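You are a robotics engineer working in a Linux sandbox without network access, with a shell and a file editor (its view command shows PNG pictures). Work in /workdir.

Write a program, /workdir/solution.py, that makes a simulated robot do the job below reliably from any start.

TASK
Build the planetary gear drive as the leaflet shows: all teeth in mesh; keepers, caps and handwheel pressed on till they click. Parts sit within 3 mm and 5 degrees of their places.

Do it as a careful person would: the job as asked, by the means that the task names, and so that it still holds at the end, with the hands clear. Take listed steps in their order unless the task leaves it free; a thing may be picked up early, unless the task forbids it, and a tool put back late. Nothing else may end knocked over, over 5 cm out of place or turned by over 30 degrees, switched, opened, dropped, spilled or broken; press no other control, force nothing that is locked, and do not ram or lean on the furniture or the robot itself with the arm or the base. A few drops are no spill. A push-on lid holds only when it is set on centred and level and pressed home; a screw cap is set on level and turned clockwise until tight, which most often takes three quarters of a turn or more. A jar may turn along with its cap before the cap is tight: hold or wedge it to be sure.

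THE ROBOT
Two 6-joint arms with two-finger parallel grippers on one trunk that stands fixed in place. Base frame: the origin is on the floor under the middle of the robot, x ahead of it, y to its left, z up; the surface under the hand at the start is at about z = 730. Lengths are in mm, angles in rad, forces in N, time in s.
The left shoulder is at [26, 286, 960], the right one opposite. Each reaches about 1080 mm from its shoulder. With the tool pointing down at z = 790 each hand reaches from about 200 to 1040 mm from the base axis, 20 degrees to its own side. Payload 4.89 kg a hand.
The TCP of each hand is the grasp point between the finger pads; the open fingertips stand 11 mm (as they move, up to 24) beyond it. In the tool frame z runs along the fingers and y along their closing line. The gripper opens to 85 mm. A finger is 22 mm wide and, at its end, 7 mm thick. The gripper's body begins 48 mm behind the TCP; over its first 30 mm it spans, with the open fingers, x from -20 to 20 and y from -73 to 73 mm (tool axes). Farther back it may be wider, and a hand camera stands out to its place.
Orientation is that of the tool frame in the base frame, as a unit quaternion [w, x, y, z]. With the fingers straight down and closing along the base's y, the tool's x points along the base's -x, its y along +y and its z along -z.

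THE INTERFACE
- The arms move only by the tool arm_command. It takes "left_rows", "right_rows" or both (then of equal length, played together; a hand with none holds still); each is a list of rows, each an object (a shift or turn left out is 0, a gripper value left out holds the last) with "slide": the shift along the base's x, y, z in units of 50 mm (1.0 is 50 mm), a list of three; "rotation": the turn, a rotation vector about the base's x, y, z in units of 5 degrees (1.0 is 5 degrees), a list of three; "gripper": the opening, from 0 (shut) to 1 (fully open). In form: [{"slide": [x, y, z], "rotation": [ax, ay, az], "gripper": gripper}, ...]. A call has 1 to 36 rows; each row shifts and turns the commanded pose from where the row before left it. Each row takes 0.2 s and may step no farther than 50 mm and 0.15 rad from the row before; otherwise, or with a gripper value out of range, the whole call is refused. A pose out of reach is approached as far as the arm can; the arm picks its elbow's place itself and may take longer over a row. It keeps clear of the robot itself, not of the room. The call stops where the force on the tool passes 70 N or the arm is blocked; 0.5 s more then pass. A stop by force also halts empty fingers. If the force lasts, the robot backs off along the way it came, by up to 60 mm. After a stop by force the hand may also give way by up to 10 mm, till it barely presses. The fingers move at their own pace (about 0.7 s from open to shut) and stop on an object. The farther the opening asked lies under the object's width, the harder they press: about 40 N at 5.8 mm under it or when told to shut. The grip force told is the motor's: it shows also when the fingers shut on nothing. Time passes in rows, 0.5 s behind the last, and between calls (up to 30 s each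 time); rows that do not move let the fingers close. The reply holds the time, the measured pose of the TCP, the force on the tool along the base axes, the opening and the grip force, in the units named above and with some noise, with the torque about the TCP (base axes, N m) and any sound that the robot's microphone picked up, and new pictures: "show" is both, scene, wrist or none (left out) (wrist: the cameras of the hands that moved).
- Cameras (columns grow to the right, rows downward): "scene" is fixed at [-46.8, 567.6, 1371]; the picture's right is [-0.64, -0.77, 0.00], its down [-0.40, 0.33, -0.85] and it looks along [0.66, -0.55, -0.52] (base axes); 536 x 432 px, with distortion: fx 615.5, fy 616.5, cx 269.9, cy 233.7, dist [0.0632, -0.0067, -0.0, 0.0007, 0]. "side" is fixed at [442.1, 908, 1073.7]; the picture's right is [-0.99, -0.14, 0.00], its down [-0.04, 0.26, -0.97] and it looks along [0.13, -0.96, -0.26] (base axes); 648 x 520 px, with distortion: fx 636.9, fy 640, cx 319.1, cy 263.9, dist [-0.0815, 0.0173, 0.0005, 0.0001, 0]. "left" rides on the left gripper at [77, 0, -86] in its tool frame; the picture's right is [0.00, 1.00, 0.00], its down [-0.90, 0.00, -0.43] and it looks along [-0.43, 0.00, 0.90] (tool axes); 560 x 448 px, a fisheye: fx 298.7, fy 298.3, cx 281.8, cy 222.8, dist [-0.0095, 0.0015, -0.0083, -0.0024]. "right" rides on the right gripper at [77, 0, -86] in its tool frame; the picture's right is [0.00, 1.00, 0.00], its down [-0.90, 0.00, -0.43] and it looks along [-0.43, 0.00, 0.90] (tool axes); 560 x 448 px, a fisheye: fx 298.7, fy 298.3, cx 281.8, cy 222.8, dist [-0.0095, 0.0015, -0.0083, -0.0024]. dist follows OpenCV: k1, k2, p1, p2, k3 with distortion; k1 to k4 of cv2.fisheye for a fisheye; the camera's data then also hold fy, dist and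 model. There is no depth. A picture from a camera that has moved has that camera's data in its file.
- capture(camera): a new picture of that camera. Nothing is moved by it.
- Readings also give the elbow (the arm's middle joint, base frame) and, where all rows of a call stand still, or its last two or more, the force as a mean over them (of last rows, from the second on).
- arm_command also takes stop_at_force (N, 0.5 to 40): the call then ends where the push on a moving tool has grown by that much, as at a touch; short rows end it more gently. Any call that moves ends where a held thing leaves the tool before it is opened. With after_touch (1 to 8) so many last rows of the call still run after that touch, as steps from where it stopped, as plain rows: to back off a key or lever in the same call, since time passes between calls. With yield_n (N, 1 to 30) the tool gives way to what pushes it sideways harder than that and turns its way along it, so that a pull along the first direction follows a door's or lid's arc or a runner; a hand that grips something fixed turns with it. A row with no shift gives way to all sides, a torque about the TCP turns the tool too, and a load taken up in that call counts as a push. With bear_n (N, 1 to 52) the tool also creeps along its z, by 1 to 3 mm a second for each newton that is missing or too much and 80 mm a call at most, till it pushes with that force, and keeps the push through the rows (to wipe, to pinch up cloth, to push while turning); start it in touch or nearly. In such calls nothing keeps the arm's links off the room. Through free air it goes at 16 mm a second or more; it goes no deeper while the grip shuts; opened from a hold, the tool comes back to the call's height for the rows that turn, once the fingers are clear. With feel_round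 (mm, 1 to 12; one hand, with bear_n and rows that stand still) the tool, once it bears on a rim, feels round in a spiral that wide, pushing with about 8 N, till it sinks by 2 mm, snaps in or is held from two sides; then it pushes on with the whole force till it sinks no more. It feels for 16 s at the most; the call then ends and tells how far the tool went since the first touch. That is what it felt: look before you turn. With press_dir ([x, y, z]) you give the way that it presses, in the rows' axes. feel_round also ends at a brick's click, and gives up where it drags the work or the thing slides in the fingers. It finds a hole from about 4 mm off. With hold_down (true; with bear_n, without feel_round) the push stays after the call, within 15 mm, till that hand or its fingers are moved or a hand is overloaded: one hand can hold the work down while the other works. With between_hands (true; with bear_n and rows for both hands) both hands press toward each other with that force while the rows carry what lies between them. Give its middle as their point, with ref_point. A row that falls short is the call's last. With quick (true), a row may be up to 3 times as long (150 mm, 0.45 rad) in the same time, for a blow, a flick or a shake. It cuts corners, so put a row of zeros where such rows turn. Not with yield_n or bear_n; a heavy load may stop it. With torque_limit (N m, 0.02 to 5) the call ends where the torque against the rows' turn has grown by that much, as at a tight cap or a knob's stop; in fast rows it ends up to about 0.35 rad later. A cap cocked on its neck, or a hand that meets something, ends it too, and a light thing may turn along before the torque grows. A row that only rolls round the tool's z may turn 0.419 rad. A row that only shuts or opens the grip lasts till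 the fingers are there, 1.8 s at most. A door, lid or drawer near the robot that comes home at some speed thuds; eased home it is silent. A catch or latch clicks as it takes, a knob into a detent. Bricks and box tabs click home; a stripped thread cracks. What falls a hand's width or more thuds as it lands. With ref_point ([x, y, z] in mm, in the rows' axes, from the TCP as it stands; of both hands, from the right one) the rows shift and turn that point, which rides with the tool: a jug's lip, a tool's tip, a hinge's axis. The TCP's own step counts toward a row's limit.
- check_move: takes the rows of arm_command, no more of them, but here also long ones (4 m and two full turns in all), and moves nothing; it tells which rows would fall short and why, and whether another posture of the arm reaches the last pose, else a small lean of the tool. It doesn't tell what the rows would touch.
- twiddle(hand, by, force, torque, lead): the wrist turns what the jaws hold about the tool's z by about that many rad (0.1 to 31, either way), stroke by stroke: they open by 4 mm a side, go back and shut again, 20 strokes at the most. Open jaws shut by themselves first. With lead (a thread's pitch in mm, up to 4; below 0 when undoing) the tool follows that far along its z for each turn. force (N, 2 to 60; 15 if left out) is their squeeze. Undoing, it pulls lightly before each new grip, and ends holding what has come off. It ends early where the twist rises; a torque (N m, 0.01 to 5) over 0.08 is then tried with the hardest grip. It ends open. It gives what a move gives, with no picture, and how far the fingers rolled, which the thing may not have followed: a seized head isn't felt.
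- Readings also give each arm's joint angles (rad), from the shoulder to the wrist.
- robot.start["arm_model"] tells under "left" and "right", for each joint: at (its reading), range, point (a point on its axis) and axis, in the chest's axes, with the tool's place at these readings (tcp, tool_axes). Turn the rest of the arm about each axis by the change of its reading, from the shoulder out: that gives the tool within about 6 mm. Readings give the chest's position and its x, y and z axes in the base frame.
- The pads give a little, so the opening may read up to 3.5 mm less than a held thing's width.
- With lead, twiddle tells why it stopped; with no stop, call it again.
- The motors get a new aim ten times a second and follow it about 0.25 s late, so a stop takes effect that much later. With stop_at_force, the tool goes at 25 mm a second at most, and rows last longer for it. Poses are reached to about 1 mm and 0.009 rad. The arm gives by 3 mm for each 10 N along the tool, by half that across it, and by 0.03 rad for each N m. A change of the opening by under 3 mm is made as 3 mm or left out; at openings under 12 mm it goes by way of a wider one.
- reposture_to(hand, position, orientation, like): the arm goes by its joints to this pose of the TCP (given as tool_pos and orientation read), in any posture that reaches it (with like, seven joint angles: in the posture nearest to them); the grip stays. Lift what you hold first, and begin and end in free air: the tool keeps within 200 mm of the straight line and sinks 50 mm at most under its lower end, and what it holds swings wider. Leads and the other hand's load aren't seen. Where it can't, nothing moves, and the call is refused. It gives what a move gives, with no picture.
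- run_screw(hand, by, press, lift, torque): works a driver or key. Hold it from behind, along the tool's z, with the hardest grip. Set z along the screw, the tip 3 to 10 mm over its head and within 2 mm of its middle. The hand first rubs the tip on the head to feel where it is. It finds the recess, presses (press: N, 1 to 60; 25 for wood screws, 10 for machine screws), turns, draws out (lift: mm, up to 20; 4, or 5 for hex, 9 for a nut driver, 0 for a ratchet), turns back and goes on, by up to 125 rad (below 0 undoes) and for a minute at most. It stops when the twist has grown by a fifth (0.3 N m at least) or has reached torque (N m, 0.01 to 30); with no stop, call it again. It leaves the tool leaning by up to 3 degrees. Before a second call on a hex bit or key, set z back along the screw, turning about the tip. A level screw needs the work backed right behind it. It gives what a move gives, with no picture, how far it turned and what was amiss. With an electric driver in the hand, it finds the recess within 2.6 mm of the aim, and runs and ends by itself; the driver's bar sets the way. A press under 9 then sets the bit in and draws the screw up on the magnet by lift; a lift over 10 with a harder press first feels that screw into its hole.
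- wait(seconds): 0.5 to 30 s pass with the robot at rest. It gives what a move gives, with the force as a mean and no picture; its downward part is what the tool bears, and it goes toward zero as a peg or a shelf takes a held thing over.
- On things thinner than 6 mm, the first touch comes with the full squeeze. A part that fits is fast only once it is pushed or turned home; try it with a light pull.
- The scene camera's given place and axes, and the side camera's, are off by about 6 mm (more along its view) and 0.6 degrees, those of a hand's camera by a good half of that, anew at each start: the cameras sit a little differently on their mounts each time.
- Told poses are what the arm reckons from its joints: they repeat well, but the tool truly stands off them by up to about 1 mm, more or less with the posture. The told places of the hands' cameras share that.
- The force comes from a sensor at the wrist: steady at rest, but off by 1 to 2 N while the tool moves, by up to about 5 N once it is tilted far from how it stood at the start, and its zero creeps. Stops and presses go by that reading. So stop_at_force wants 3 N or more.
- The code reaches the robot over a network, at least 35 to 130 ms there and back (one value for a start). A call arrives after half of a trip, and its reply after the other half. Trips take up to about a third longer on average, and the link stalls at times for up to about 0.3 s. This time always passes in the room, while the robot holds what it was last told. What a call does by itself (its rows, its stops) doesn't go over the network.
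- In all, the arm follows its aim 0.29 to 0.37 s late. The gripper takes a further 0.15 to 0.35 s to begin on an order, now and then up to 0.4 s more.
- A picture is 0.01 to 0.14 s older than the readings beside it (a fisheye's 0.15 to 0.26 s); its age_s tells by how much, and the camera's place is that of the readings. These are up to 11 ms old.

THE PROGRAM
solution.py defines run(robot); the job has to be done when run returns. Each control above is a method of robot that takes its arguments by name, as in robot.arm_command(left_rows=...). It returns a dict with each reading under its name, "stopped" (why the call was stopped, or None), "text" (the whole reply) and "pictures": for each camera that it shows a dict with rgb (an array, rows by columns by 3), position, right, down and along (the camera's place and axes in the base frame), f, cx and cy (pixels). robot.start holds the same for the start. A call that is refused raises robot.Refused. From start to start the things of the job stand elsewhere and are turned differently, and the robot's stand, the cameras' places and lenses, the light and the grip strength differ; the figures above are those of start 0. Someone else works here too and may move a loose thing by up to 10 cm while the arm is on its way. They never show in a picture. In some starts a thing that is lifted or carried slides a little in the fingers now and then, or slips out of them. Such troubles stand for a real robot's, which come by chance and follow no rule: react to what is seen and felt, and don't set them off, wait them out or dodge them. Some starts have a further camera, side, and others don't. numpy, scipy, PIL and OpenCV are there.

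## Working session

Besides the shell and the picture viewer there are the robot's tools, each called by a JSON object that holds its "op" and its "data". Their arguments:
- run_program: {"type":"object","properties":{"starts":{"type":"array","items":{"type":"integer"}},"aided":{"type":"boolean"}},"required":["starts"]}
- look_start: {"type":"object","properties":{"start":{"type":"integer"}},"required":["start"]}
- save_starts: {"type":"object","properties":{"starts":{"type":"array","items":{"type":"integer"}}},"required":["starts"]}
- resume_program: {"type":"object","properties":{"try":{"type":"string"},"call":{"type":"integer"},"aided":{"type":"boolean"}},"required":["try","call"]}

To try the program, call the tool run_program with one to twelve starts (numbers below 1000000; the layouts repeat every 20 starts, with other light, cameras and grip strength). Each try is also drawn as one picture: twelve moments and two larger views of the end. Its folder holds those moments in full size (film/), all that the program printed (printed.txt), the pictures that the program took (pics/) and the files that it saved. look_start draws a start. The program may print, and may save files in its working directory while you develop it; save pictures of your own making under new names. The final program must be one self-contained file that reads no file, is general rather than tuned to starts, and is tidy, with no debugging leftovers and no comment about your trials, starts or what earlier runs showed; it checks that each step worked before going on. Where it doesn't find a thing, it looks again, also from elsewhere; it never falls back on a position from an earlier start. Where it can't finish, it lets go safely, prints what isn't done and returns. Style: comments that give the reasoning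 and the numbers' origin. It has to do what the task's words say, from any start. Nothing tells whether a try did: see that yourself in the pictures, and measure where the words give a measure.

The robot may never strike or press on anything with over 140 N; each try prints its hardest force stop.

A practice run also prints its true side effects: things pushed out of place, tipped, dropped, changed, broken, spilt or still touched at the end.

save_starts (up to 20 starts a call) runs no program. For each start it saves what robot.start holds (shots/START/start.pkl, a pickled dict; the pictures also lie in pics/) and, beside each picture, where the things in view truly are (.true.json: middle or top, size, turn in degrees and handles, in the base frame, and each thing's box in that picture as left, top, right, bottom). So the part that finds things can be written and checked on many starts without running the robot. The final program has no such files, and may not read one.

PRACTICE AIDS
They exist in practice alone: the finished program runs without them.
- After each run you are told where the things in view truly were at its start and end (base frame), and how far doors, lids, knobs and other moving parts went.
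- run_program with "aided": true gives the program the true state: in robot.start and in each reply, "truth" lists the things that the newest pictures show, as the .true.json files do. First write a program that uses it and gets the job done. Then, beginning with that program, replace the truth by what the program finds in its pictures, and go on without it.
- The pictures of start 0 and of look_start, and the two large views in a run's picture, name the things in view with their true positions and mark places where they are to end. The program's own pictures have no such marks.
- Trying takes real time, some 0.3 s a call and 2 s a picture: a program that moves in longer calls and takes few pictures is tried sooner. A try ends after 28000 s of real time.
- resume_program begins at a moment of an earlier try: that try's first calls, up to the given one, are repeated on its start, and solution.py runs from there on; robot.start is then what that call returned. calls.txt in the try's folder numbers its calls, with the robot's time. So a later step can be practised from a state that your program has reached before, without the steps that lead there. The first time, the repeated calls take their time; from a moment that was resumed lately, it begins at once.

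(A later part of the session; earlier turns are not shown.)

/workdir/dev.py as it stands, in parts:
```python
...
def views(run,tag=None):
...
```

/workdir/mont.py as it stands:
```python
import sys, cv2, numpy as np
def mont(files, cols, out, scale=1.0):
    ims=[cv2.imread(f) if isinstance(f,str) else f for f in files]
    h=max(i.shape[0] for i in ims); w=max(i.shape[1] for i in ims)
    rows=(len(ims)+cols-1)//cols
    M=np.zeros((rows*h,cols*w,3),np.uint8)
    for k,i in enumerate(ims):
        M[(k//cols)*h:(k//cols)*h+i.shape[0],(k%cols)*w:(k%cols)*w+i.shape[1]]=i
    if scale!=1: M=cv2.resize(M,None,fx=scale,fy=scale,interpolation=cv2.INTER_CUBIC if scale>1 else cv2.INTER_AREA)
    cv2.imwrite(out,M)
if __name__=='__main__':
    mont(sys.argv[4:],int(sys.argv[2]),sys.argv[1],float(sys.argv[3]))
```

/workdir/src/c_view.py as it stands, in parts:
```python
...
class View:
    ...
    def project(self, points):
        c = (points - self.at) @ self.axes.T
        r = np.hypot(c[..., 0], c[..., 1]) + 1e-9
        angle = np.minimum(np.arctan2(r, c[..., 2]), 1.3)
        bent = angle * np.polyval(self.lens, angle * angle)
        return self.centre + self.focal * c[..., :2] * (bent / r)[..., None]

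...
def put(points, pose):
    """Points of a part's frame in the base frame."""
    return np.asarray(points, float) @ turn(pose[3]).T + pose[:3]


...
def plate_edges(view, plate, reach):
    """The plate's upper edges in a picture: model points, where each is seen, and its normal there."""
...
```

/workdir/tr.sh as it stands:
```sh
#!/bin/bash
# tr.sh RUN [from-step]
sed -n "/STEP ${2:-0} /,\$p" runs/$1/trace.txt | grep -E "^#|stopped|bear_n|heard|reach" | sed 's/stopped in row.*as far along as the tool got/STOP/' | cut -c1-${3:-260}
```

{"op": "run_program", "data": {"starts": [1,2,3,4,5,6]}}

```text
start 1: the program ran to its end; ended at 1053 s after 548 calls; force stops 0; side effects: none; picture: runs/011_start1/film.png
truly, at the start (base frame, mm): ball bearing middle [513.0, -186.0, 735.0], turned -128.0 degrees; ball bearing middle [664.0, -240.0, 735.0], turned 57.0 degrees; ball bearing middle [474.0, -284.0, 735.0], turned -63.0 degrees; ball bearing middle [410.0, -217.0, 735.0], turned 85.0 degrees; planet gear middle [294.0, 194.0, 736.0], turned -163.0 degrees; planet gear middle [333.0, 102.0, 736.0], turned 97.0 degrees; planet gear middle [510.0, 167.0, 736.0], turned 71.0 degrees; sun gear middle [656.0, 159.0, 747.0], turned -122.0 degrees; ring gear middle [691.0, 322.0, 736.0], turned -101.0 degrees; planet carrier middle [729.0, -58.0, 735.0], turned 179.0 degrees; pin cap middle [536.0, -269.0, 736.0], turned 118.0 degrees; pin cap middle [803.0, -250.0, 736.0], turned -54.0 degrees; pin cap middle [415.0, 112.0, 736.0], turned -138.0 degrees; ribbed handwheel middle [601.0, -151.0, 738.0], turned -119.0 degrees; ring keeper middle [594.0, -280.0, 740.0], turned 64.0 degrees; ring keeper middle [447.0, -17.0, 740.0], turned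 -142.0 degrees
truly, at the end (base frame, mm): ball bearing middle [554.0, -25.0, 743.0], turned -120.0 degrees; ball bearing middle [554.0, 45.0, 743.0], turned 46.0 degrees; ball bearing middle [574.0, 10.0, 743.0], turned -29.0 degrees; ball bearing middle [615.0, 11.0, 743.0], turned 84.0 degrees; planet gear middle [553.0, 45.0, 744.0], turned 161.0 degrees; planet gear middle [554.0, -25.0, 744.0], turned 115.0 degrees; planet gear middle [615.0, 11.0, 744.0], turned 44.0 degrees; sun gear middle [574.0, 10.0, 755.0], turned -111.0 degrees; ring gear middle [575.0, 11.0, 744.0], turned -78.0 degrees; planet carrier middle [569.0, 1.0, 754.0], turned 150.0 degrees; pin cap middle [615.0, 10.0, 767.0], turned 118.0 degrees; pin cap middle [554.0, -25.0, 767.0], turned -64.0 degrees; pin cap middle [554.0, 45.0, 767.0], turned -138.0 degrees; ribbed handwheel middle [574.0, 10.0, 770.0], turned -119.0 degrees; ring keeper middle [574.0, 93.0, 749.0], turned 63.0 degrees; ring keeper middle [575.0, -73.0, 749.0], turned -142.0 degrees
Step 16: the wheel is not seen at its place.
Step 16: no wheel was found.
Step 16: no wheel was found.
Step 16: no wheel was found.
Step 16: no wheel was found.
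Step 16: no wheel was found.
Step 16: no wheel was found.
Not done: the wheel could not be fitted

start 2: the program ran to its end; ended at 634 s after 357 calls; force stops 0; side effects: none; picture: runs/011_start2/film.png
truly, at the start (base frame, mm): ball bearing middle [781.0, -62.0, 735.0], turned 33.0 degrees; ball bearing middle [772.0, -12.0, 735.0], turned -8.0 degrees; ball bearing middle [604.0, -222.0, 735.0], turned -132.0 degrees; ball bearing middle [636.0, -139.0, 735.0], turned -150.0 degrees; planet gear middle [387.0, 35.0, 736.0], turned -47.0 degrees; planet gear middle [442.0, -135.0, 736.0], turned -79.0 degrees; planet gear middle [575.0, 211.0, 736.0], turned 47.0 degrees; sun gear middle [316.0, 117.0, 747.0], turned 136.0 degrees; ring gear middle [766.0, 225.0, 736.0], turned -90.0 degrees; planet carrier middle [785.0, 92.0, 735.0], turned -6.0 degrees; pin cap middle [469.0, -359.0, 736.0], turned -159.0 degrees; pin cap middle [680.0, -146.0, 736.0], turned 34.0 degrees; pin cap middle [508.0, -230.0, 736.0], turned -72.0 degrees; ribbed handwheel middle [770.0, -167.0, 738.0], turned 171.0 degrees; ring keeper middle [691.0, -189.0, 740.0], turned 69.0 degrees; ring keeper middle [761.0, -241.0, 740.0], turned 93.0 degrees
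truly, at the end (base frame, mm): ball bearing middle [605.0, -25.0, 743.0], turned 42.0 degrees; ball bearing middle [605.0, 45.0, 743.0], turned -18.0 degrees; ball bearing middle [666.0, 10.0, 743.0], turned -132.0 degrees; ball bearing middle [625.0, 10.0, 743.0], turned -151.0 degrees; planet gear middle [605.0, 45.0, 744.0], turned -71.0 degrees; planet gear middle [666.0, 10.0, 744.0], turned -72.0 degrees; planet gear middle [605.0, -25.0, 744.0], turned 72.0 degrees; sun gear middle [626.0, 10.0, 755.0], turned 150.0 degrees; ring gear middle [624.0, 10.0, 744.0], turned -111.0 degrees; planet carrier middle [620.0, 19.0, 754.0], turned 30.0 degrees; pin cap middle [605.0, 45.0, 767.0], turned -159.0 degrees; pin cap middle [666.0, 10.0, 767.0], turned 34.0 degrees; pin cap middle [605.0, -25.0, 767.0], turned -72.0 degrees; ribbed handwheel middle [626.0, 10.0, 770.0], turned 172.0 degrees; ring keeper middle [625.0, 93.0, 749.0], turned 69.0 degrees; ring keeper middle [625.0, -73.0, 749.0], turned 93.0 degrees

start 3: the program ran to its end; ended at 973 s after 524 calls; force stops 0; side effects: pg knob is still touched; picture: runs/011_start3/film.png
truly, at the start (base frame, mm): ball bearing middle [614.0, 175.0, 735.0], turned -1.0 degrees; ball bearing middle [656.0, -128.0, 735.0], turned -48.0 degrees; ball bearing middle [492.0, -117.0, 735.0], turned 101.0 degrees; ball bearing middle [450.0, -180.0, 735.0], turned -157.0 degrees; planet gear middle [451.0, -36.0, 736.0], turned -47.0 degrees; planet gear middle [504.0, 246.0, 736.0], turned 107.0 degrees; planet gear middle [591.0, 284.0, 736.0], turned 126.0 degrees; sun gear middle [387.0, 89.0, 747.0], turned 99.0 degrees; ring gear middle [732.0, 251.0, 736.0], turned -94.0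 degrees; planet carrier middle [787.0, -83.0, 735.0], turned -180.0 degrees; pin cap middle [550.0, -196.0, 736.0], turned 50.0 degrees; pin cap middle [727.0, -229.0, 736.0], turned -17.0 degrees; pin cap middle [706.0, -273.0, 736.0], turned 7.0 degrees; ribbed handwheel middle [801.0, -212.0, 738.0], turned -86.0 degrees; ring keeper middle [452.0, 53.0, 740.0], turned -110.0 degrees; ring keeper middle [639.0, -211.0, 740.0], turned 21.0 degrees
truly, at the end (base frame, mm): ball bearing middle [605.0, 45.0, 743.0], turned -3.0 degrees; ball bearing middle [625.0, 10.0, 743.0], turned 36.0 degrees; ball bearing middle [666.0, 10.0, 743.0], turned 98.0 degrees; ball bearing middle [605.0, -25.0, 743.0], turned -149.0 degrees; planet gear middle [605.0, -26.0, 744.0], turned -46.0 degrees; planet gear middle [666.0, 11.0, 744.0], turned 75.0 degrees; planet gear middle [604.0, 46.0, 744.0], turned 75.0 degrees; sun gear middle [625.0, 10.0, 755.0], turned 118.0 degrees; ring gear middle [625.0, 10.0, 744.0], turned -127.0 degrees; planet carrier middle [620.0, 2.0, 754.0], turned 149.0 degrees; pin cap middle [605.0, -25.0, 767.0], turned 51.0 degrees; pin cap middle [666.0, 10.0, 767.0], turned -18.0 degrees; pin cap middle [605.0, 45.0, 767.0], turned 7.0 degrees; ribbed handwheel middle [631.0, 8.0, 781.0], turned -169.0 degrees; ring keeper middle [625.0, 93.0, 749.0], turned -110.0 degrees; ring keeper middle [625.0, -73.0, 749.0], turned 21.0 degrees
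Step 2: the right arm did not arrive: stopped in row 3 (right hand): the held thing left the tool; the commanded pose is now the measured one.
Step 3: the fingers closed to 12 mm on the bearing.
Step 9: the ring slid in the fingers.
Step 16: the right arm did not arrive: stopped in row 4 (right hand): the held thing left the tool; the commanded pose is now the measured one.
Step 16: the wheel stuck 12 mm above its seat.
Step 16: the wheel stuck 12 mm above its seat.
Step 16: the wheel stuck 12 mm above its seat.
Step 16: the wheel stuck 12 mm above its seat.
Step 16: the wheel stuck 12 mm above its seat.
Step 16: the wheel stuck 12 mm above its seat.
Not done: the wheel could not be fitted

start 4: the program ran to its end; ended at 664 s after 355 calls; force stops 0; side effects: none; picture: runs/011_start4/film.png
truly, at the start (base frame, mm): ball bearing middle [447.0, -16.0, 735.0], turned -76.0 degrees; ball bearing middle [553.0, -146.0, 735.0], turned 38.0 degrees; ball bearing middle [699.0, -25.0, 735.0], turned -8.0 degrees; ball bearing middle [570.0, -259.0, 735.0], turned -23.0 degrees; planet gear middle [548.0, 168.0, 736.0], turned 70.0 degrees; planet gear middle [529.0, 266.0, 736.0], turned 119.0 degrees; planet gear middle [739.0, 46.0, 736.0], turned 126.0 degrees; sun gear middle [733.0, 354.0, 747.0], turned -59.0 degrees; ring gear middle [708.0, 220.0, 736.0], turned -94.0 degrees; planet carrier middle [732.0, -209.0, 735.0], turned 89.0 degrees; pin cap middle [591.0, -311.0, 736.0], turned -120.0 degrees; pin cap middle [686.0, -315.0, 736.0], turned -167.0 degrees; pin cap middle [732.0, -70.0, 736.0], turned -180.0 degrees; ribbed handwheel middle [507.0, -415.0, 738.0], turned -99.0 degrees; ring keeper middle [520.0, -318.0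, 740.0], turned 1.0 degrees; ring keeper middle [497.0, -182.0, 740.0], turned 136.0 degrees
truly, at the end (base frame, mm): ball bearing middle [576.0, 10.0, 743.0], turned -79.0 degrees; ball bearing middle [616.0, 10.0, 743.0], turned 37.0 degrees; ball bearing middle [555.0, -25.0, 743.0], turned 1.0 degrees; ball bearing middle [556.0, 45.0, 743.0], turned -33.0 degrees; planet gear middle [555.0, -24.0, 744.0], turned 96.0 degrees; planet gear middle [556.0, 46.0, 744.0], turned 95.0 degrees; planet gear middle [616.0, 10.0, 744.0], turned 119.0 degrees; sun gear middle [576.0, 10.0, 755.0], turned -60.0 degrees; ring gear middle [576.0, 10.0, 744.0], turned -121.0 degrees; planet carrier middle [571.0, 19.0, 754.0], turned 30.0 degrees; pin cap middle [555.0, 45.0, 767.0], turned -120.0 degrees; pin cap middle [555.0, -25.0, 767.0], turned -167.0 degrees; pin cap middle [616.0, 10.0, 767.0], turned -180.0 degrees; ribbed handwheel middle [576.0, 10.0, 770.0], turned -99.0 degrees; ring keeper middle [575.0, 93.0, 749.0], turned 1.0 degrees; ring keeper middle [576.0, -73.0, 749.0], turned 136.0 degrees

start 5: the program ran to its end; ended at 655 s after 316 calls; force stops 0; side effects: none; picture: runs/011_start5/film.png
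truly, at the start (base frame, mm): ball bearing middle [442.0, 50.0, 735.0], turned -158.0 degrees; ball bearing middle [546.0, -361.0, 735.0], turned -44.0 degrees; ball bearing middle [430.0, -425.0, 735.0], turned 77.0 degrees; ball bearing middle [569.0, -199.0, 735.0], turned 95.0 degrees; planet gear middle [432.0, 208.0, 736.0], turned -14.0 degrees; planet gear middle [557.0, 316.0, 736.0], turned 60.0 degrees; planet gear middle [501.0, -93.0, 736.0], turned -172.0 degrees; sun gear middle [798.0, 102.0, 747.0], turned -131.0 degrees; ring gear middle [724.0, 256.0, 736.0], turned 43.0 degrees; planet carrier middle [778.0, -287.0, 735.0], turned -97.0 degrees; pin cap middle [427.0, -115.0, 736.0], turned 37.0 degrees; pin cap middle [613.0, -205.0, 736.0], turned -72.0 degrees; pin cap middle [670.0, -247.0, 736.0], turned 13.0 degrees; ribbed handwheel middle [570.0, -292.0, 738.0], turned -143.0 degrees; ring keeper middle [812.0, -168.0, 740.0], turned 144.0 degrees; ring keeper middle [755.0, -183.0, 740.0], turned 159.0 degrees
truly, at the end (base frame, mm): ball bearing middle [665.0, -40.0, 743.0], turned -158.0 degrees; ball bearing middle [625.0, -40.0, 743.0], turned -44.0 degrees; ball bearing middle [604.0, -5.0, 743.0], turned 79.0 degrees; ball bearing middle [569.0, -199.0, 735.0], turned 95.0 degrees; planet gear middle [432.0, 208.0, 736.0], turned -14.0 degrees; planet gear middle [557.0, 316.0, 736.0], turned 60.0 degrees; planet gear middle [501.0, -93.0, 736.0], turned -172.0 degrees; sun gear middle [798.0, 102.0, 747.0], turned -131.0 degrees; ring gear middle [724.0, 256.0, 736.0], turned 43.0 degrees; planet carrier middle [778.0, -287.0, 735.0], turned -97.0 degrees; pin cap middle [427.0, -115.0, 736.0], turned 37.0 degrees;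 pin cap middle [613.0, -205.0, 736.0], turned -72.0 degrees; pin cap middle [670.0, -247.0, 736.0], turned 13.0 degrees; ribbed handwheel middle [570.0, -292.0, 738.0], turned -143.0 degrees; ring keeper middle [812.0, -168.0, 740.0], turned 144.0 degrees; ring keeper middle [755.0, -183.0, 740.0], turned 159.0 degrees
Step 3: the bearing is no longer where it was seen.
Step 4: no bearing was found.
Step 4: no bearing was found.
Step 4: no bearing was found.
Step 4: no bearing was found.
Step 4: no bearing was found.
Step 4: no bearing was found.
Step 4: no bearing was found.
Not done: the bearing could not be fitted

start 6: the program ran to its end; ended at 692 s after 371 calls; force stops 0; side effects: none; picture: runs/011_start6/film.png
truly, at the start (base frame, mm): ball bearing middle [465.0, -126.0, 735.0], turned 116.0 degrees; ball bearing middle [577.0, -356.0, 735.0], turned -91.0 degrees; ball bearing middle [778.0, -314.0, 735.0], turned 62.0 degrees; ball bearing middle [595.0, -272.0, 735.0], turned 23.0 degrees; planet gear middle [733.0, 353.0, 736.0], turned 67.0 degrees; planet gear middle [649.0, 392.0, 736.0], turned -107.0 degrees; planet gear middle [551.0, 223.0, 736.0], turned -103.0 degrees; sun gear middle [462.0, -64.0, 747.0], turned 145.0 degrees; ring gear middle [766.0, 225.0, 736.0], turned -90.0 degrees; planet carrier middle [691.0, -312.0, 735.0], turned 20.0 degrees; pin cap middle [434.0, 22.0, 736.0], turned 132.0 degrees; pin cap middle [784.0, 16.0, 736.0], turned 124.0 degrees; pin cap middle [735.0, -149.0, 736.0], turned 156.0 degrees; ribbed handwheel middle [625.0, -433.0, 738.0], turned 48.0 degrees; ring keeper middle [492.0, 15.0, 740.0], turned 25.0 degrees; ring keeper middle [762.0, 117.0, 740.0], turned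 -87.0 degrees
truly, at the end (base frame, mm): ball bearing middle [626.0, 8.0, 747.0], turned 118.0 degrees; ball bearing middle [605.0, 43.0, 746.0], turned -100.0 degrees; ball bearing middle [606.0, -27.0, 748.0], turned 78.0 degrees; ball bearing middle [666.0, 8.0, 747.0], turned 21.0 degrees; planet gear middle [666.0, 9.0, 747.0], turned 72.0 degrees; planet gear middle [606.0, -27.0, 748.0], turned -95.0 degrees; planet gear middle [605.0, 43.0, 746.0], turned -119.0 degrees; sun gear middle [626.0, 9.0, 759.0], turned 150.0 degrees; ring gear middle [626.0, 8.0, 747.0], turned -111.0 degrees; planet carrier middle [691.0, -312.0, 735.0], turned 20.0 degrees; pin cap middle [434.0, 22.0, 736.0], turned 132.0 degrees; pin cap middle [784.0, 16.0, 736.0], turned 124.0 degrees; pin cap middle [735.0, -149.0, 736.0], turned 156.0 degrees; ribbed handwheel middle [625.0, -433.0, 738.0], turned 48.0 degrees; ring keeper middle [627.0, -75.0, 754.0], turned 30.0 degrees; ring keeper middle [625.0, 91.0, 749.0], turned -86.0 degrees
Step 11: the keeper is not seen at its place.
Step 11: the right arm did not arrive: stopped in row 2 (right hand): the held thing left the tool; the commanded pose is now the measured one.
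Step 11: the keeper slid in the fingers.
Step 11: the keeper is not seen at its place.
Step 11: the right arm did not arrive: stopped in row 2 (right hand): the held thing left the tool; the commanded pose is now the measured one.
Step 11: the keeper is no longer where it was seen.
Step 11: the keeper is no longer where it was seen.
Not done: the keeper could not be fitted
```

```bash
cd /workdir; echo ---1; ./tr.sh 011_start1 15 200 | head -14; echo ---5; grep -E "loose|NOT AT|hover|cal " runs/011_start5/trace.txt | cut -c1-420 | head -12; echo ---6; ./tr.sh 011_start6 10 200 | head -32
```

```text
---1
# STEP 15 after call 320
# NOT AT [ 600.76 -150.44  730.      0.  ]
# grip wheel 1 [ 601.47 -150.2   755.3     0.  ] merit 5.0
# hover wheel [ 601.47 -150.2   730.      0.  ] near-over [-0.71 -0.54  0.    0.  ] 0.53
# gripped 44.0 held [ -1.09  -0.04 -24.86   0.  ] moved [-0.35  0.65  0.    0.  ] 0.47
# grip wheel 1 [575.82  10.54 787.3    0.  ] merit 1.48
# held [0.05 0.18 0.   0.  ] 0.4 0.4 44.0
# aim [576.89  10.65 786.9    0.  ] reading-aim [-0.29 -0.15 14.25] plate change [-0.03  0.07  0.    0.  ]
361 t643 r n18 {'stop_at_force': 8} pos[577.    10.7  796.46] yaw0 F[0.1, 0.0, 1.0] M[0.02, 0.02, -0.01] w44.0 g23 STOP
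# seat gap 9.55 [0.1 0.  1. ]
362 t644 r n15 {'stop_at_force': 8} pos[576.8   10.6  795.16] yaw0 F[0.2, 0.0, 0.4] M[0.0, 0.04, -0.03] w44.0 g23 STOP
# seat gap 8.25 [0.2 0.  0.4]
363 t646 r n14 {'stop_at_force': 8} pos[577.1   10.9  791.16] yaw0 F[0.1, 0.3, 1.3] M[-0.05, 0.0, 0.01] w44.0 g24 STOP
# seat gap 4.25 [0.1 0.3 1.3]
---5
# cal left [ -1.22  -0.69  -3.38   0.01  -0.14   0.35 625.27 -40.31   0.01   0.06] 1423 0.12 0.07
# cal right [  5.14   0.5   -3.32   0.08  -0.32  -0.22 625.46 -40.65   0.05  -0.04] 1397 0.12 0.11
# loose 16 [('carrier', [767.0, -286.0]), ('keeper', [755.0, -184.0]), ('keeper', [812.0, -168.0]), ('keeper', [571.0, -207.0]), ('bearing', [546.0, -362.0]), ('bearing', [442.0, 50.0]), ('cap', [613.0, -206.0]), ('cap', [428.0, -116.0]), ('cap', [670.0, -248.0]), ('planet', [432.0, 207.0]), ('planet', [557.0, 315.0]), ('bearing', [431.0, -425.0]), ('wheel', [570.0, -292.0]), ('planet', [502.0, -93.0]), ('ring', [724
# hover bearing [ 546.26 -362.22  730.      0.  ] near-over [-0.96  0.41  0.    0.  ] 0.56
# hover bearing [441.79  49.96 730.     0.  ] near-over [-0.33  0.33  0.    0.  ] 0.56
# hover bearing [ 430.37 -425.34  730.      0.  ] near-over [2.5  3.12 0.   0.  ] 0.07
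# NOT AT [ 430.37 -425.34  730.      0.  ]
# hover bearing [ 464.69 -504.74  730.      0.  ] near-over [-1.01  0.05  0.    0.  ] 0.52
---6
# STEP 10 after call 239
# grip keeper 1 [491.97  15.58 768.01   0.  ] merit 5.0
# hover keeper [491.97  15.58 730.     0.  ] near-over [-0.12  0.12  0.    0.  ] 0.73
# gripped 26.0 held [ -0.75   0.01 -36.37  -0.01] moved [-0.05  0.63  0.    0.  ] 0.66
# grip keeper 1 [625.21 -72.61 776.01  -0.  ] merit 5.0
# held [0.19 0.36 0.   0.  ] 0.55 0.55 26.0
# aim [626.21 -75.93 777.28  -0.  ] reading-aim [ 0.29 -0.07 14.65] plate change [ 0.31 -3.31  0.   -0.  ]
253 t470 r n18 {'stop_at_force': 8} pos[626.2  -76.1  785.23] yaw-0 F[0.2, -0.1, 0.2] M[0.01, 0.04, 0.01] w26.0 g24 STOP
# seat gap 7.95 [ 0.2 -0.1  0.2]
254 t472 r n13 {'stop_at_force': 8} pos[626.2  -75.9  785.33] yaw-0 F[-0.4, -0.2, 0.3] M[0.02, -0.04, 0.02] w26.0 g24 STOP
# seat gap 8.05 [-0.4 -0.2  0.3]
256 t478 r n5 {'bear_n': 12, 'feel_round': 2.5} pos[625.3  -72.9  775.23] yaw-0 F[0.5, 0.2, 1.5] M[0.0, 0.02, -0.01] w26.0 g24 the right tool went since the first touch: [-0.8, 2.9, -10.2] | heard: sn
257 t479 r n8 {'stop_at_force': 4} pos[625.3  -72.9  775.23] yaw0 F[0.4, 0.4, 1.1] M[-0.05, 0.02, -0.01] w26.0 g24 STOP
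258 t480 r n7 {'stop_at_force': 8} pos[625.2  -72.8  775.23] yaw0 F[0.3, -0.1, 0.1] M[0.07, 0.03, -0.01] w26.0 g24 STOP
# seat gap -2.05 [ 0.3 -0.1  0.1]
# seated keeper [-1.01  3.13 -2.05]
# after keeper [-1.35  3.16  0.    0.  ] 0.82 1.0
# after keeper [1.27 3.23 0.   0.  ] 0.83 1.0
# TROUBLE the keeper is not seen at its place
# grip keeper 1 [625.08 -72.64 776.01   0.  ] merit 5.0
# hover keeper [625.08 -72.64 738.     0.  ] near-over [0.05 0.17 0.   0.  ] 0.84
# gripped 26.0 held [ -0.43  -0.06 -37.66  -0.  ] moved [ 0.13 -0.25  0.    0.  ] 0.69
299 t564 r n2  pos[625.2  -73.1  819.93] yaw0 F[0.1, -0.1, 0.1] M[0.01, 0.02, 0.0] w14.8 g0 stopped in row 2 (right hand): the held thing left the tool; the commanded pose is now the measured one
# TROUBLE the right arm did not arrive: stopped in row 2 (right hand): the held thing left the tool; the commanded pose is now the measured one
# grip keeper 1 [624.7  -71.78 776.01   0.  ] merit 5.0
# hover keeper [624.7  -71.78 738.     0.  ] near-over [0.42 0.05 0.   0.  ] 0.83
# gripped 26.0 held [ -0.11  -0.12 -36.45  -0.  ] moved [0.1  0.05 0.   0.  ] 0.73
# grip keeper 1 [623.95 -75.86 776.01   0.  ] merit 5.0
# held [-1.12  0.5   0.    0.  ] 0.62 0.6 26.0
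# TROUBLE the keeper slid in the fingers
317 t591 r n14 {'stop_at_force': 4} pos[623.9  -72.4  783.43] yaw0 F[-0.3, -2.0, -1.9] M[-0.02, 0.14, -0.02] w26.0 g24 STOP
# grip keeper 1 [623.54 -72.16 776.01   0.  ] merit 5.0
```

```bash
cd /workdir && echo ---3; sed -n '/STEP 1 /,/STEP 3 /p' runs/011_start3/trace.txt | sed 's/stopped in row.*as far along as the tool got/STOP/' | cut -c1-190 | grep -vE "^[0-9]+ t[0-9]+ . n1  " | head -75
```

```text
---3
# STEP 1 after call 78
79 t145 r n5  pos[ 569.4  -117.1   868.79] yaw-0 F[0.5, 1.0, -0.6] M[-0.13, 0.08, 0.0] w84.9 g0 
   view 31
# grip bearing 1 [ 492.18 -117.75  756.7     0.  ] merit 5.0
81 t149 r n4  pos[ 492.1  -118.5   805.79] yaw0 F[1.0, 0.6, -0.1] M[-0.07, 0.15, 0.0] w33.5 g0 
   view 32
# hover bearing [ 492.18 -117.75  730.      0.  ] near-over [-0.46  0.36  0.    0.  ] 0.56
84 t154 r n14 {'stop_at_force': 6} pos[ 492.1  -117.5   757.39] yaw0 F[-0.1, 0.3, -0.6] M[-0.04, -0.02, 0.02] w33.5 g0 
   view 33
# gripped 22.0 held [ -0.4    0.17 -26.     0.  ] moved [ 0.05 -0.2   0.    0.  ] 0.49
87 t158 r n3  pos[ 492.3  -117.7   808.09] yaw0 F[0.2, 1.4, -1.1] M[-0.2, 0.05, -0.01] w12.7 g0 stopped in row 3 (right hand): the held thing left the tool; the commanded pose is now the mea
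# TROUBLE the right arm did not arrive: stopped in row 3 (right hand): the held thing left the tool; the commanded pose is now the measured one
   view 34
89 t160 r n2  pos[ 492.5  -117.6   807.99] yaw-0 F[0.3, 1.4, -1.0] M[-0.19, 0.05, 0.0] w12.7 g0 
90 t162 r n4  pos[ 568.5  -117.6   868.89] yaw-0 F[0.0, 0.7, -0.5] M[-0.1, 0.01, -0.02] w85.2 g0 
   view 35
# grip bearing 1 [ 489.76 -118.81  756.7     0.  ] merit 5.0
92 t166 r n4  pos[ 489.8  -118.3   805.99] yaw0 F[0.3, 0.8, -0.4] M[-0.1, 0.05, 0.01] w33.5 g0 
   view 36
# hover bearing [ 489.76 -118.81  730.      0.  ] near-over [-0.56  0.    0.    0.  ] 0.56
95 t171 r n14 {'stop_at_force': 6} pos[ 489.6  -119.1   755.49] yaw0 F[0.6, 0.5, -0.1] M[-0.07, 0.08, 0.0] w33.5 g0 
   view 37
# gripped 22.0 held [  0.09   0.05 -24.71   0.  ] moved [ 0.2  -0.57  0.    0.  ] 0.5
98 t174 r n3  pos[ 489.2  -119.4   806.39] yaw0 F[0.4, 1.1, -1.6] M[-0.14, 0.05, -0.02] w22.0 g24 
# grip bearing 1 [665.48   8.62 764.7   -0.  ] merit 5.0
99 t176 r n7  pos[665.5    8.6  805.69] yaw0 F[-0.1, 0.6, -1.3] M[-0.07, -0.01, -0.01] w22.0 g24 
   view 38
# held [0. 0. 0. 0.] 0.53 0.53 22.0
101 t178 r n2  pos[665.5    8.7  797.79] yaw-0 F[0.1, 0.6, -0.5] M[-0.08, 0.01, -0.01] w22.0 g24 
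# aim [665.78   8.67 762.65  -0.  ] reading-aim [-0.28  0.03 35.13] plate change [0.39 0.07 0.   0.  ]
102 t184 r n32 {'stop_at_force': 8} pos[665.4    8.7  763.79] yaw-0 F[0.5, 0.6, 0.7] M[-0.07, 0.08, 0.0] w22.0 g24 STOP
# seat gap 1.13 [0.5 0.6 0.7]
# seated bearing [-0.38  0.03  1.13]
104 t187 r n4  pos[665.7    8.7  813.69] yaw-0 F[0.6, 0.0, -0.9] M[0.0, 0.09, 0.0] w27.9 g0 
   view 39
# after bearing [-0.36 -0.1   0.    0.  ] 0.49 1.0
# STEP 2 after call 105
106 t192 r n15  pos[ 399.5  -418.8   999.69] yaw-0 F[0.1, 1.2, -0.8] M[-0.17, 0.02, -0.01] w27.9 g0 
107 t195 l n12  pos[690.1  174.6  868.72] yaw0 F[-0.3, 0.0, -0.3] M[0.0, -0.04, 0.02] w85.2 g0 
   view 40
# grip bearing 1 [613.89 174.02 756.7    0.  ] merit 5.0
109 t198 l n4  pos[613.5  174.3  805.82] yaw0 F[0.4, 0.2, 0.1] M[-0.01, 0.06, 0.03] w33.5 g0 
   view 41
# hover bearing [613.89 174.02 730.     0.  ] near-over [-0.29  0.18  0.    0.  ] 0.59
112 t204 l n14 {'stop_at_force': 6} pos[613.5  174.2  756.12] yaw0 F[0.0, 0.4, -0.1] M[-0.07, -0.03, 0.05] w33.5 g0 
   view 42
# gripped 12.4 held [ -0.07  -1.82 -26.56  -0.  ] moved [ 0.26 -2.08  0.    0.  ] 0.12
# TROUBLE the fingers closed to 12 mm on the bearing
   view 43
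117 t210 l n5  pos[613.2  174.2  805.12] yaw0 F[-0.3, 0.2, -0.4] M[-0.02, -0.05, 0.01] w33.5 g0 
118 t212 l n4  pos[690.7  174.8  869.22] yaw0 F[0.3, 0.4, -0.2] M[-0.07, 0.05, 0.01] w85.2 g0 
   view 44
# NOT AT [613.89 174.02 730.     0.  ]
120 t215 l n3  pos[715.7  232.4  869.42] yaw0 F[0.3, 0.3, 0.2] M[-0.06, 0.04, 0.01] w85.2 g0 
   view 45
# grip bearing 1 [638.6  232.56 756.7    0.  ] merit 5.0
122 t219 l n4  pos[639.2  231.8  804.92] yaw0 F[0.0, 0.1, -0.1] M[0.02, -0.02, 0.01] w34.1 g0 
   view 46
# hover bearing [638.6  232.56 730.     0.  ] near-over [-0.29  0.1   0.    0.  ] 0.66
125 t224 l n14 {'stop_at_force': 6} pos[638.5  232.1  756.42] yaw0 F[0.0, 0.2, -0.1] M[-0.02, 0.03, 0.03] w34.1 g0 
   view 47
# gripped 22.0 held [ -0.63   0.3  -26.87   0.  ] moved [ 0.   -0.54  0.    0.  ] 0.49
128 t229 l n3  pos[638.4  232.2  808.92] yaw0 F[0.2, 0.0, -0.5] M[-0.03, 0.03, 0.0] w22.0 g29 
# grip bearing 1 [604.77  44.58 764.7   -0.18] merit 4.82
129 t230 l n6  pos[605.7   44.   809.02] yaw0 F[0.2, 0.7, -0.2] M[-0.11, 0.02, 0.04] w22.0 g28 
   view 48
# held [-0.05 -0.14  0.    0.  ] 0.41 0.41 22.0
131 t232 l n2  pos[604.8   44.7  800.52] yaw-10 F[0.3, 0.3, -0.2] M[-0.03, 0.07, 0.04] w22.0 g28 
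# aim [605.36  43.9  764.86  -0.18] reading-aim [-0.56  0.8  35.66] plate change [ 0.01 -0.28  0.   -0.  ]
132 t239 l n32 {'stop_at_force': 8} pos[605.3   44.5  764.52] yaw-10 F[0.2, 0.0, 0.3] M[-0.03, 0.01, 0.02] w22.0 g28 STOP
# seat gap -0.34 [0.2 0.  0.3]
# seated bearing [-0.06  0.6  -0.34]
134 t241 l n3  pos[604.8   44.3  814.02] yaw-10 F[0.0, 0.1, -0.3] M[-0.03, 0.01, 0.0] w27.9 g0 
   view 49
# after bearing [-0.24  0.36  0.    0.  ] 0.41 1.0
```

```bash
cd /workdir && ./tr.sh 011_start1 15 200 | sed -n 15,26p; echo ---3; ./tr.sh 011_start3 8 170 | sed -n 1,8p;  ./tr.sh 011_start3 15 170 | head -24; python3 -c "
from dev import *
def pe(v,reach=5):
    im=(255*(v.rgb/255.)**.7).astype(np.uint8)[:,:,::-1].copy(); im=cv2.resize(im,None,fx=1.5,fy=1.5)
    m,s,n=plate_edges(v,v.info['plate'],reach)
    for q in v.project(put(m,v.info['plate'])): cv2.circle(im,tuple((q*1.5).round().astype(int).tolist()),1,(255,0,0),-1)
    for q in s: cv2.circle(im,tuple((q*1.5).round().astype(int).tolist()),1,(0,255,0),-1)
    return im
V=views('011_start6'); H=[v for v in V if v.info['tag']=='held']
a=pe(H[10])
V=views('011_start3'); T=[v for v in V if v.info['tag']=='trouble']
b=cv2.resize((255*(T[3].rgb/255.)**.7).astype(np.uint8)[:,:,::-1],None,fx=1.5,fy=1.5)
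mont([a,b],2,'v/a.png')
"
```

```text
364 t648 r n11 {'stop_at_force': 8} pos[577.    10.9  791.16] yaw0 F[0.2, -0.2, 1.8] M[-0.01, 0.01, 0.0] w44.0 g23 STOP
# seat gap 4.25 [ 0.2 -0.2  1.8]
366 t666 r n5 {'bear_n': 12, 'feel_round': 2.5} pos[573.3   10.2  788.06] yaw0 F[3.1, -2.3, 8.7] M[0.0, 0.07, -0.01] w44.0 g23 the right tool went since the first touch: [-3.6, -0.6, -2.8]
367 t667 r n8 {'stop_at_force': 4} pos[573.4   10.6  788.16] yaw1 F[2.1, -0.9, 1.9] M[-0.06, -0.05, -0.02] w44.0 g24 STOP
368 t668 r n9 {'stop_at_force': 8} pos[573.3   10.7  788.26] yaw0 F[3.0, -1.5, 1.9] M[0.0, 0.0, -0.02] w44.0 g23 STOP
# seat gap 1.35 [ 3.  -1.5  1.9]
# seated wheel [-3.59  0.05  1.35]
369 t672 r n18 {'stop_at_force': 20} pos[573.3   10.7  782.06] yaw0 F[3.6, -0.9, 1.9] M[-0.04, -0.07, -0.01] w44.0 g23 heard: snap | STOP
# pressed wheel 20 [-3.59  0.05 -4.85] True
# after wheel [ 0.25 -0.9   0.    0.  ] 0.19 0.53
# after wheel [-5.29  0.16  0.    0.  ] 0.39 0.45
# TROUBLE the wheel is not seen at its place
---3
# STEP 8 after call 219
# grip ring 1 [731.93 317.91 756.91   0.01] merit 4.99
# hover ring [732.53 250.51 730.     0.08] near-over [-0.05  0.15  0.    0.  ] 0.57
# gripped 15.2 held [ -0.84 -67.55 -27.05   0.22] moved [-0.17  0.12  0.    0.15] 0.51
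# grip ring 1 [654.72  69.55 764.91  -0.45] merit 4.55
# held [ 1.74  1.17  0.   -0.01] 0.31 0.25 14.9
# TROUBLE the ring slid in the fingers
235 t421 l n13 {'stop_at_force': 4} pos[731.8  317.9  758.82] yaw1 F[0.3, -0.1, 0.1] M[-0.04, 0.0, 0.03] w14.9 g20 STOP
# STEP 15 after call 360
# grip wheel 1 [ 800.71 -212.15  755.3     0.  ] merit 5.0
# hover wheel [ 800.71 -212.15  730.      0.  ] near-over [ 0.1  -0.33  0.    0.  ] 0.44
# gripped 44.0 held [ -0.3   -0.38 -24.12  -0.  ] moved [-0.1  -0.16  0.    0.  ] 0.35
# grip wheel 1 [625.06   8.73 787.3   -0.  ] merit 1.48
370 t646 r n9  pos[ 723.1  -114.4   805.99] yaw0 F[0.7, 0.9, -1.1] M[-0.1, 0.09, 0.01] w34.1 g0 stopped in row 4 (right hand): the held thing left the tool; the commanded
# TROUBLE the right arm did not arrive: stopped in row 4 (right hand): the held thing left the tool; the commanded pose is now the measured one
# NOT AT [ 722.79 -114.78  781.87   -0.01]
# grip wheel 1 [ 813.48 -200.64  755.3     0.  ] merit 5.0
# hover wheel [ 813.48 -200.64  730.      0.  ] near-over [-0.05 -0.36  0.    0.  ] 0.43
# gripped 44.0 held [ -0.05   0.03 -24.05  -0.  ] moved [0.28 0.05 0.   0.  ] 0.31
# grip wheel 1 [625.06   8.73 787.3   -0.  ] merit 1.48
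# held [0.19 0.08 0.   0.  ] 0.37 0.37 44.0
# aim [631.18   8.74 786.11  -0.  ] reading-aim [ 0.02 -0.04 13.58] plate change [ 6.06  0.04  0.   -0.  ]
387 t671 r n17 {'stop_at_force': 8} pos[631.2    9.   797.89] yaw-0 F[-0.4, 0.1, -0.1] M[-0.02, -0.03, 0.02] w44.0 g25 STOP
# seat gap 11.78 [-0.4  0.1 -0.1]
388 t672 r n16 {'stop_at_force': 8} pos[631.2    9.1  797.89] yaw-0 F[-0.1, 0.3, -0.6] M[-0.05, -0.01, 0.03] w44.0 g25 STOP
# seat gap 11.78 [-0.1  0.3 -0.6]
390 t690 r n5 {'bear_n': 12, 'feel_round': 2.5} pos[631.8    7.5  797.99] yaw-0 F[1.0, -0.1, 7.0] M[-0.08, 0.02, 0.0] w44.0 g24 the right tool went since the first touch:
391 t692 r n8 {'stop_at_force': 4} pos[631.7    7.4  797.99] yaw-1 F[0.6, 0.6, 0.0] M[-0.05, 0.07, 0.02] w44.0 g24 STOP
392 t693 r n16 {'stop_at_force': 8} pos[631.     7.4  797.99] yaw-0 F[0.1, 0.4, -0.5] M[-0.07, 0.04, 0.03] w44.0 g24 STOP
# seat gap 11.88 [ 0.1  0.4 -0.5]
393 t694 r n16 {'stop_at_force': 8} pos[631.1    7.6  797.99] yaw-0 F[0.4, 0.7, -1.1] M[-0.11, 0.04, 0.03] w44.0 g24 STOP
# seat gap 11.88 [ 0.4  0.7 -1.1]
```

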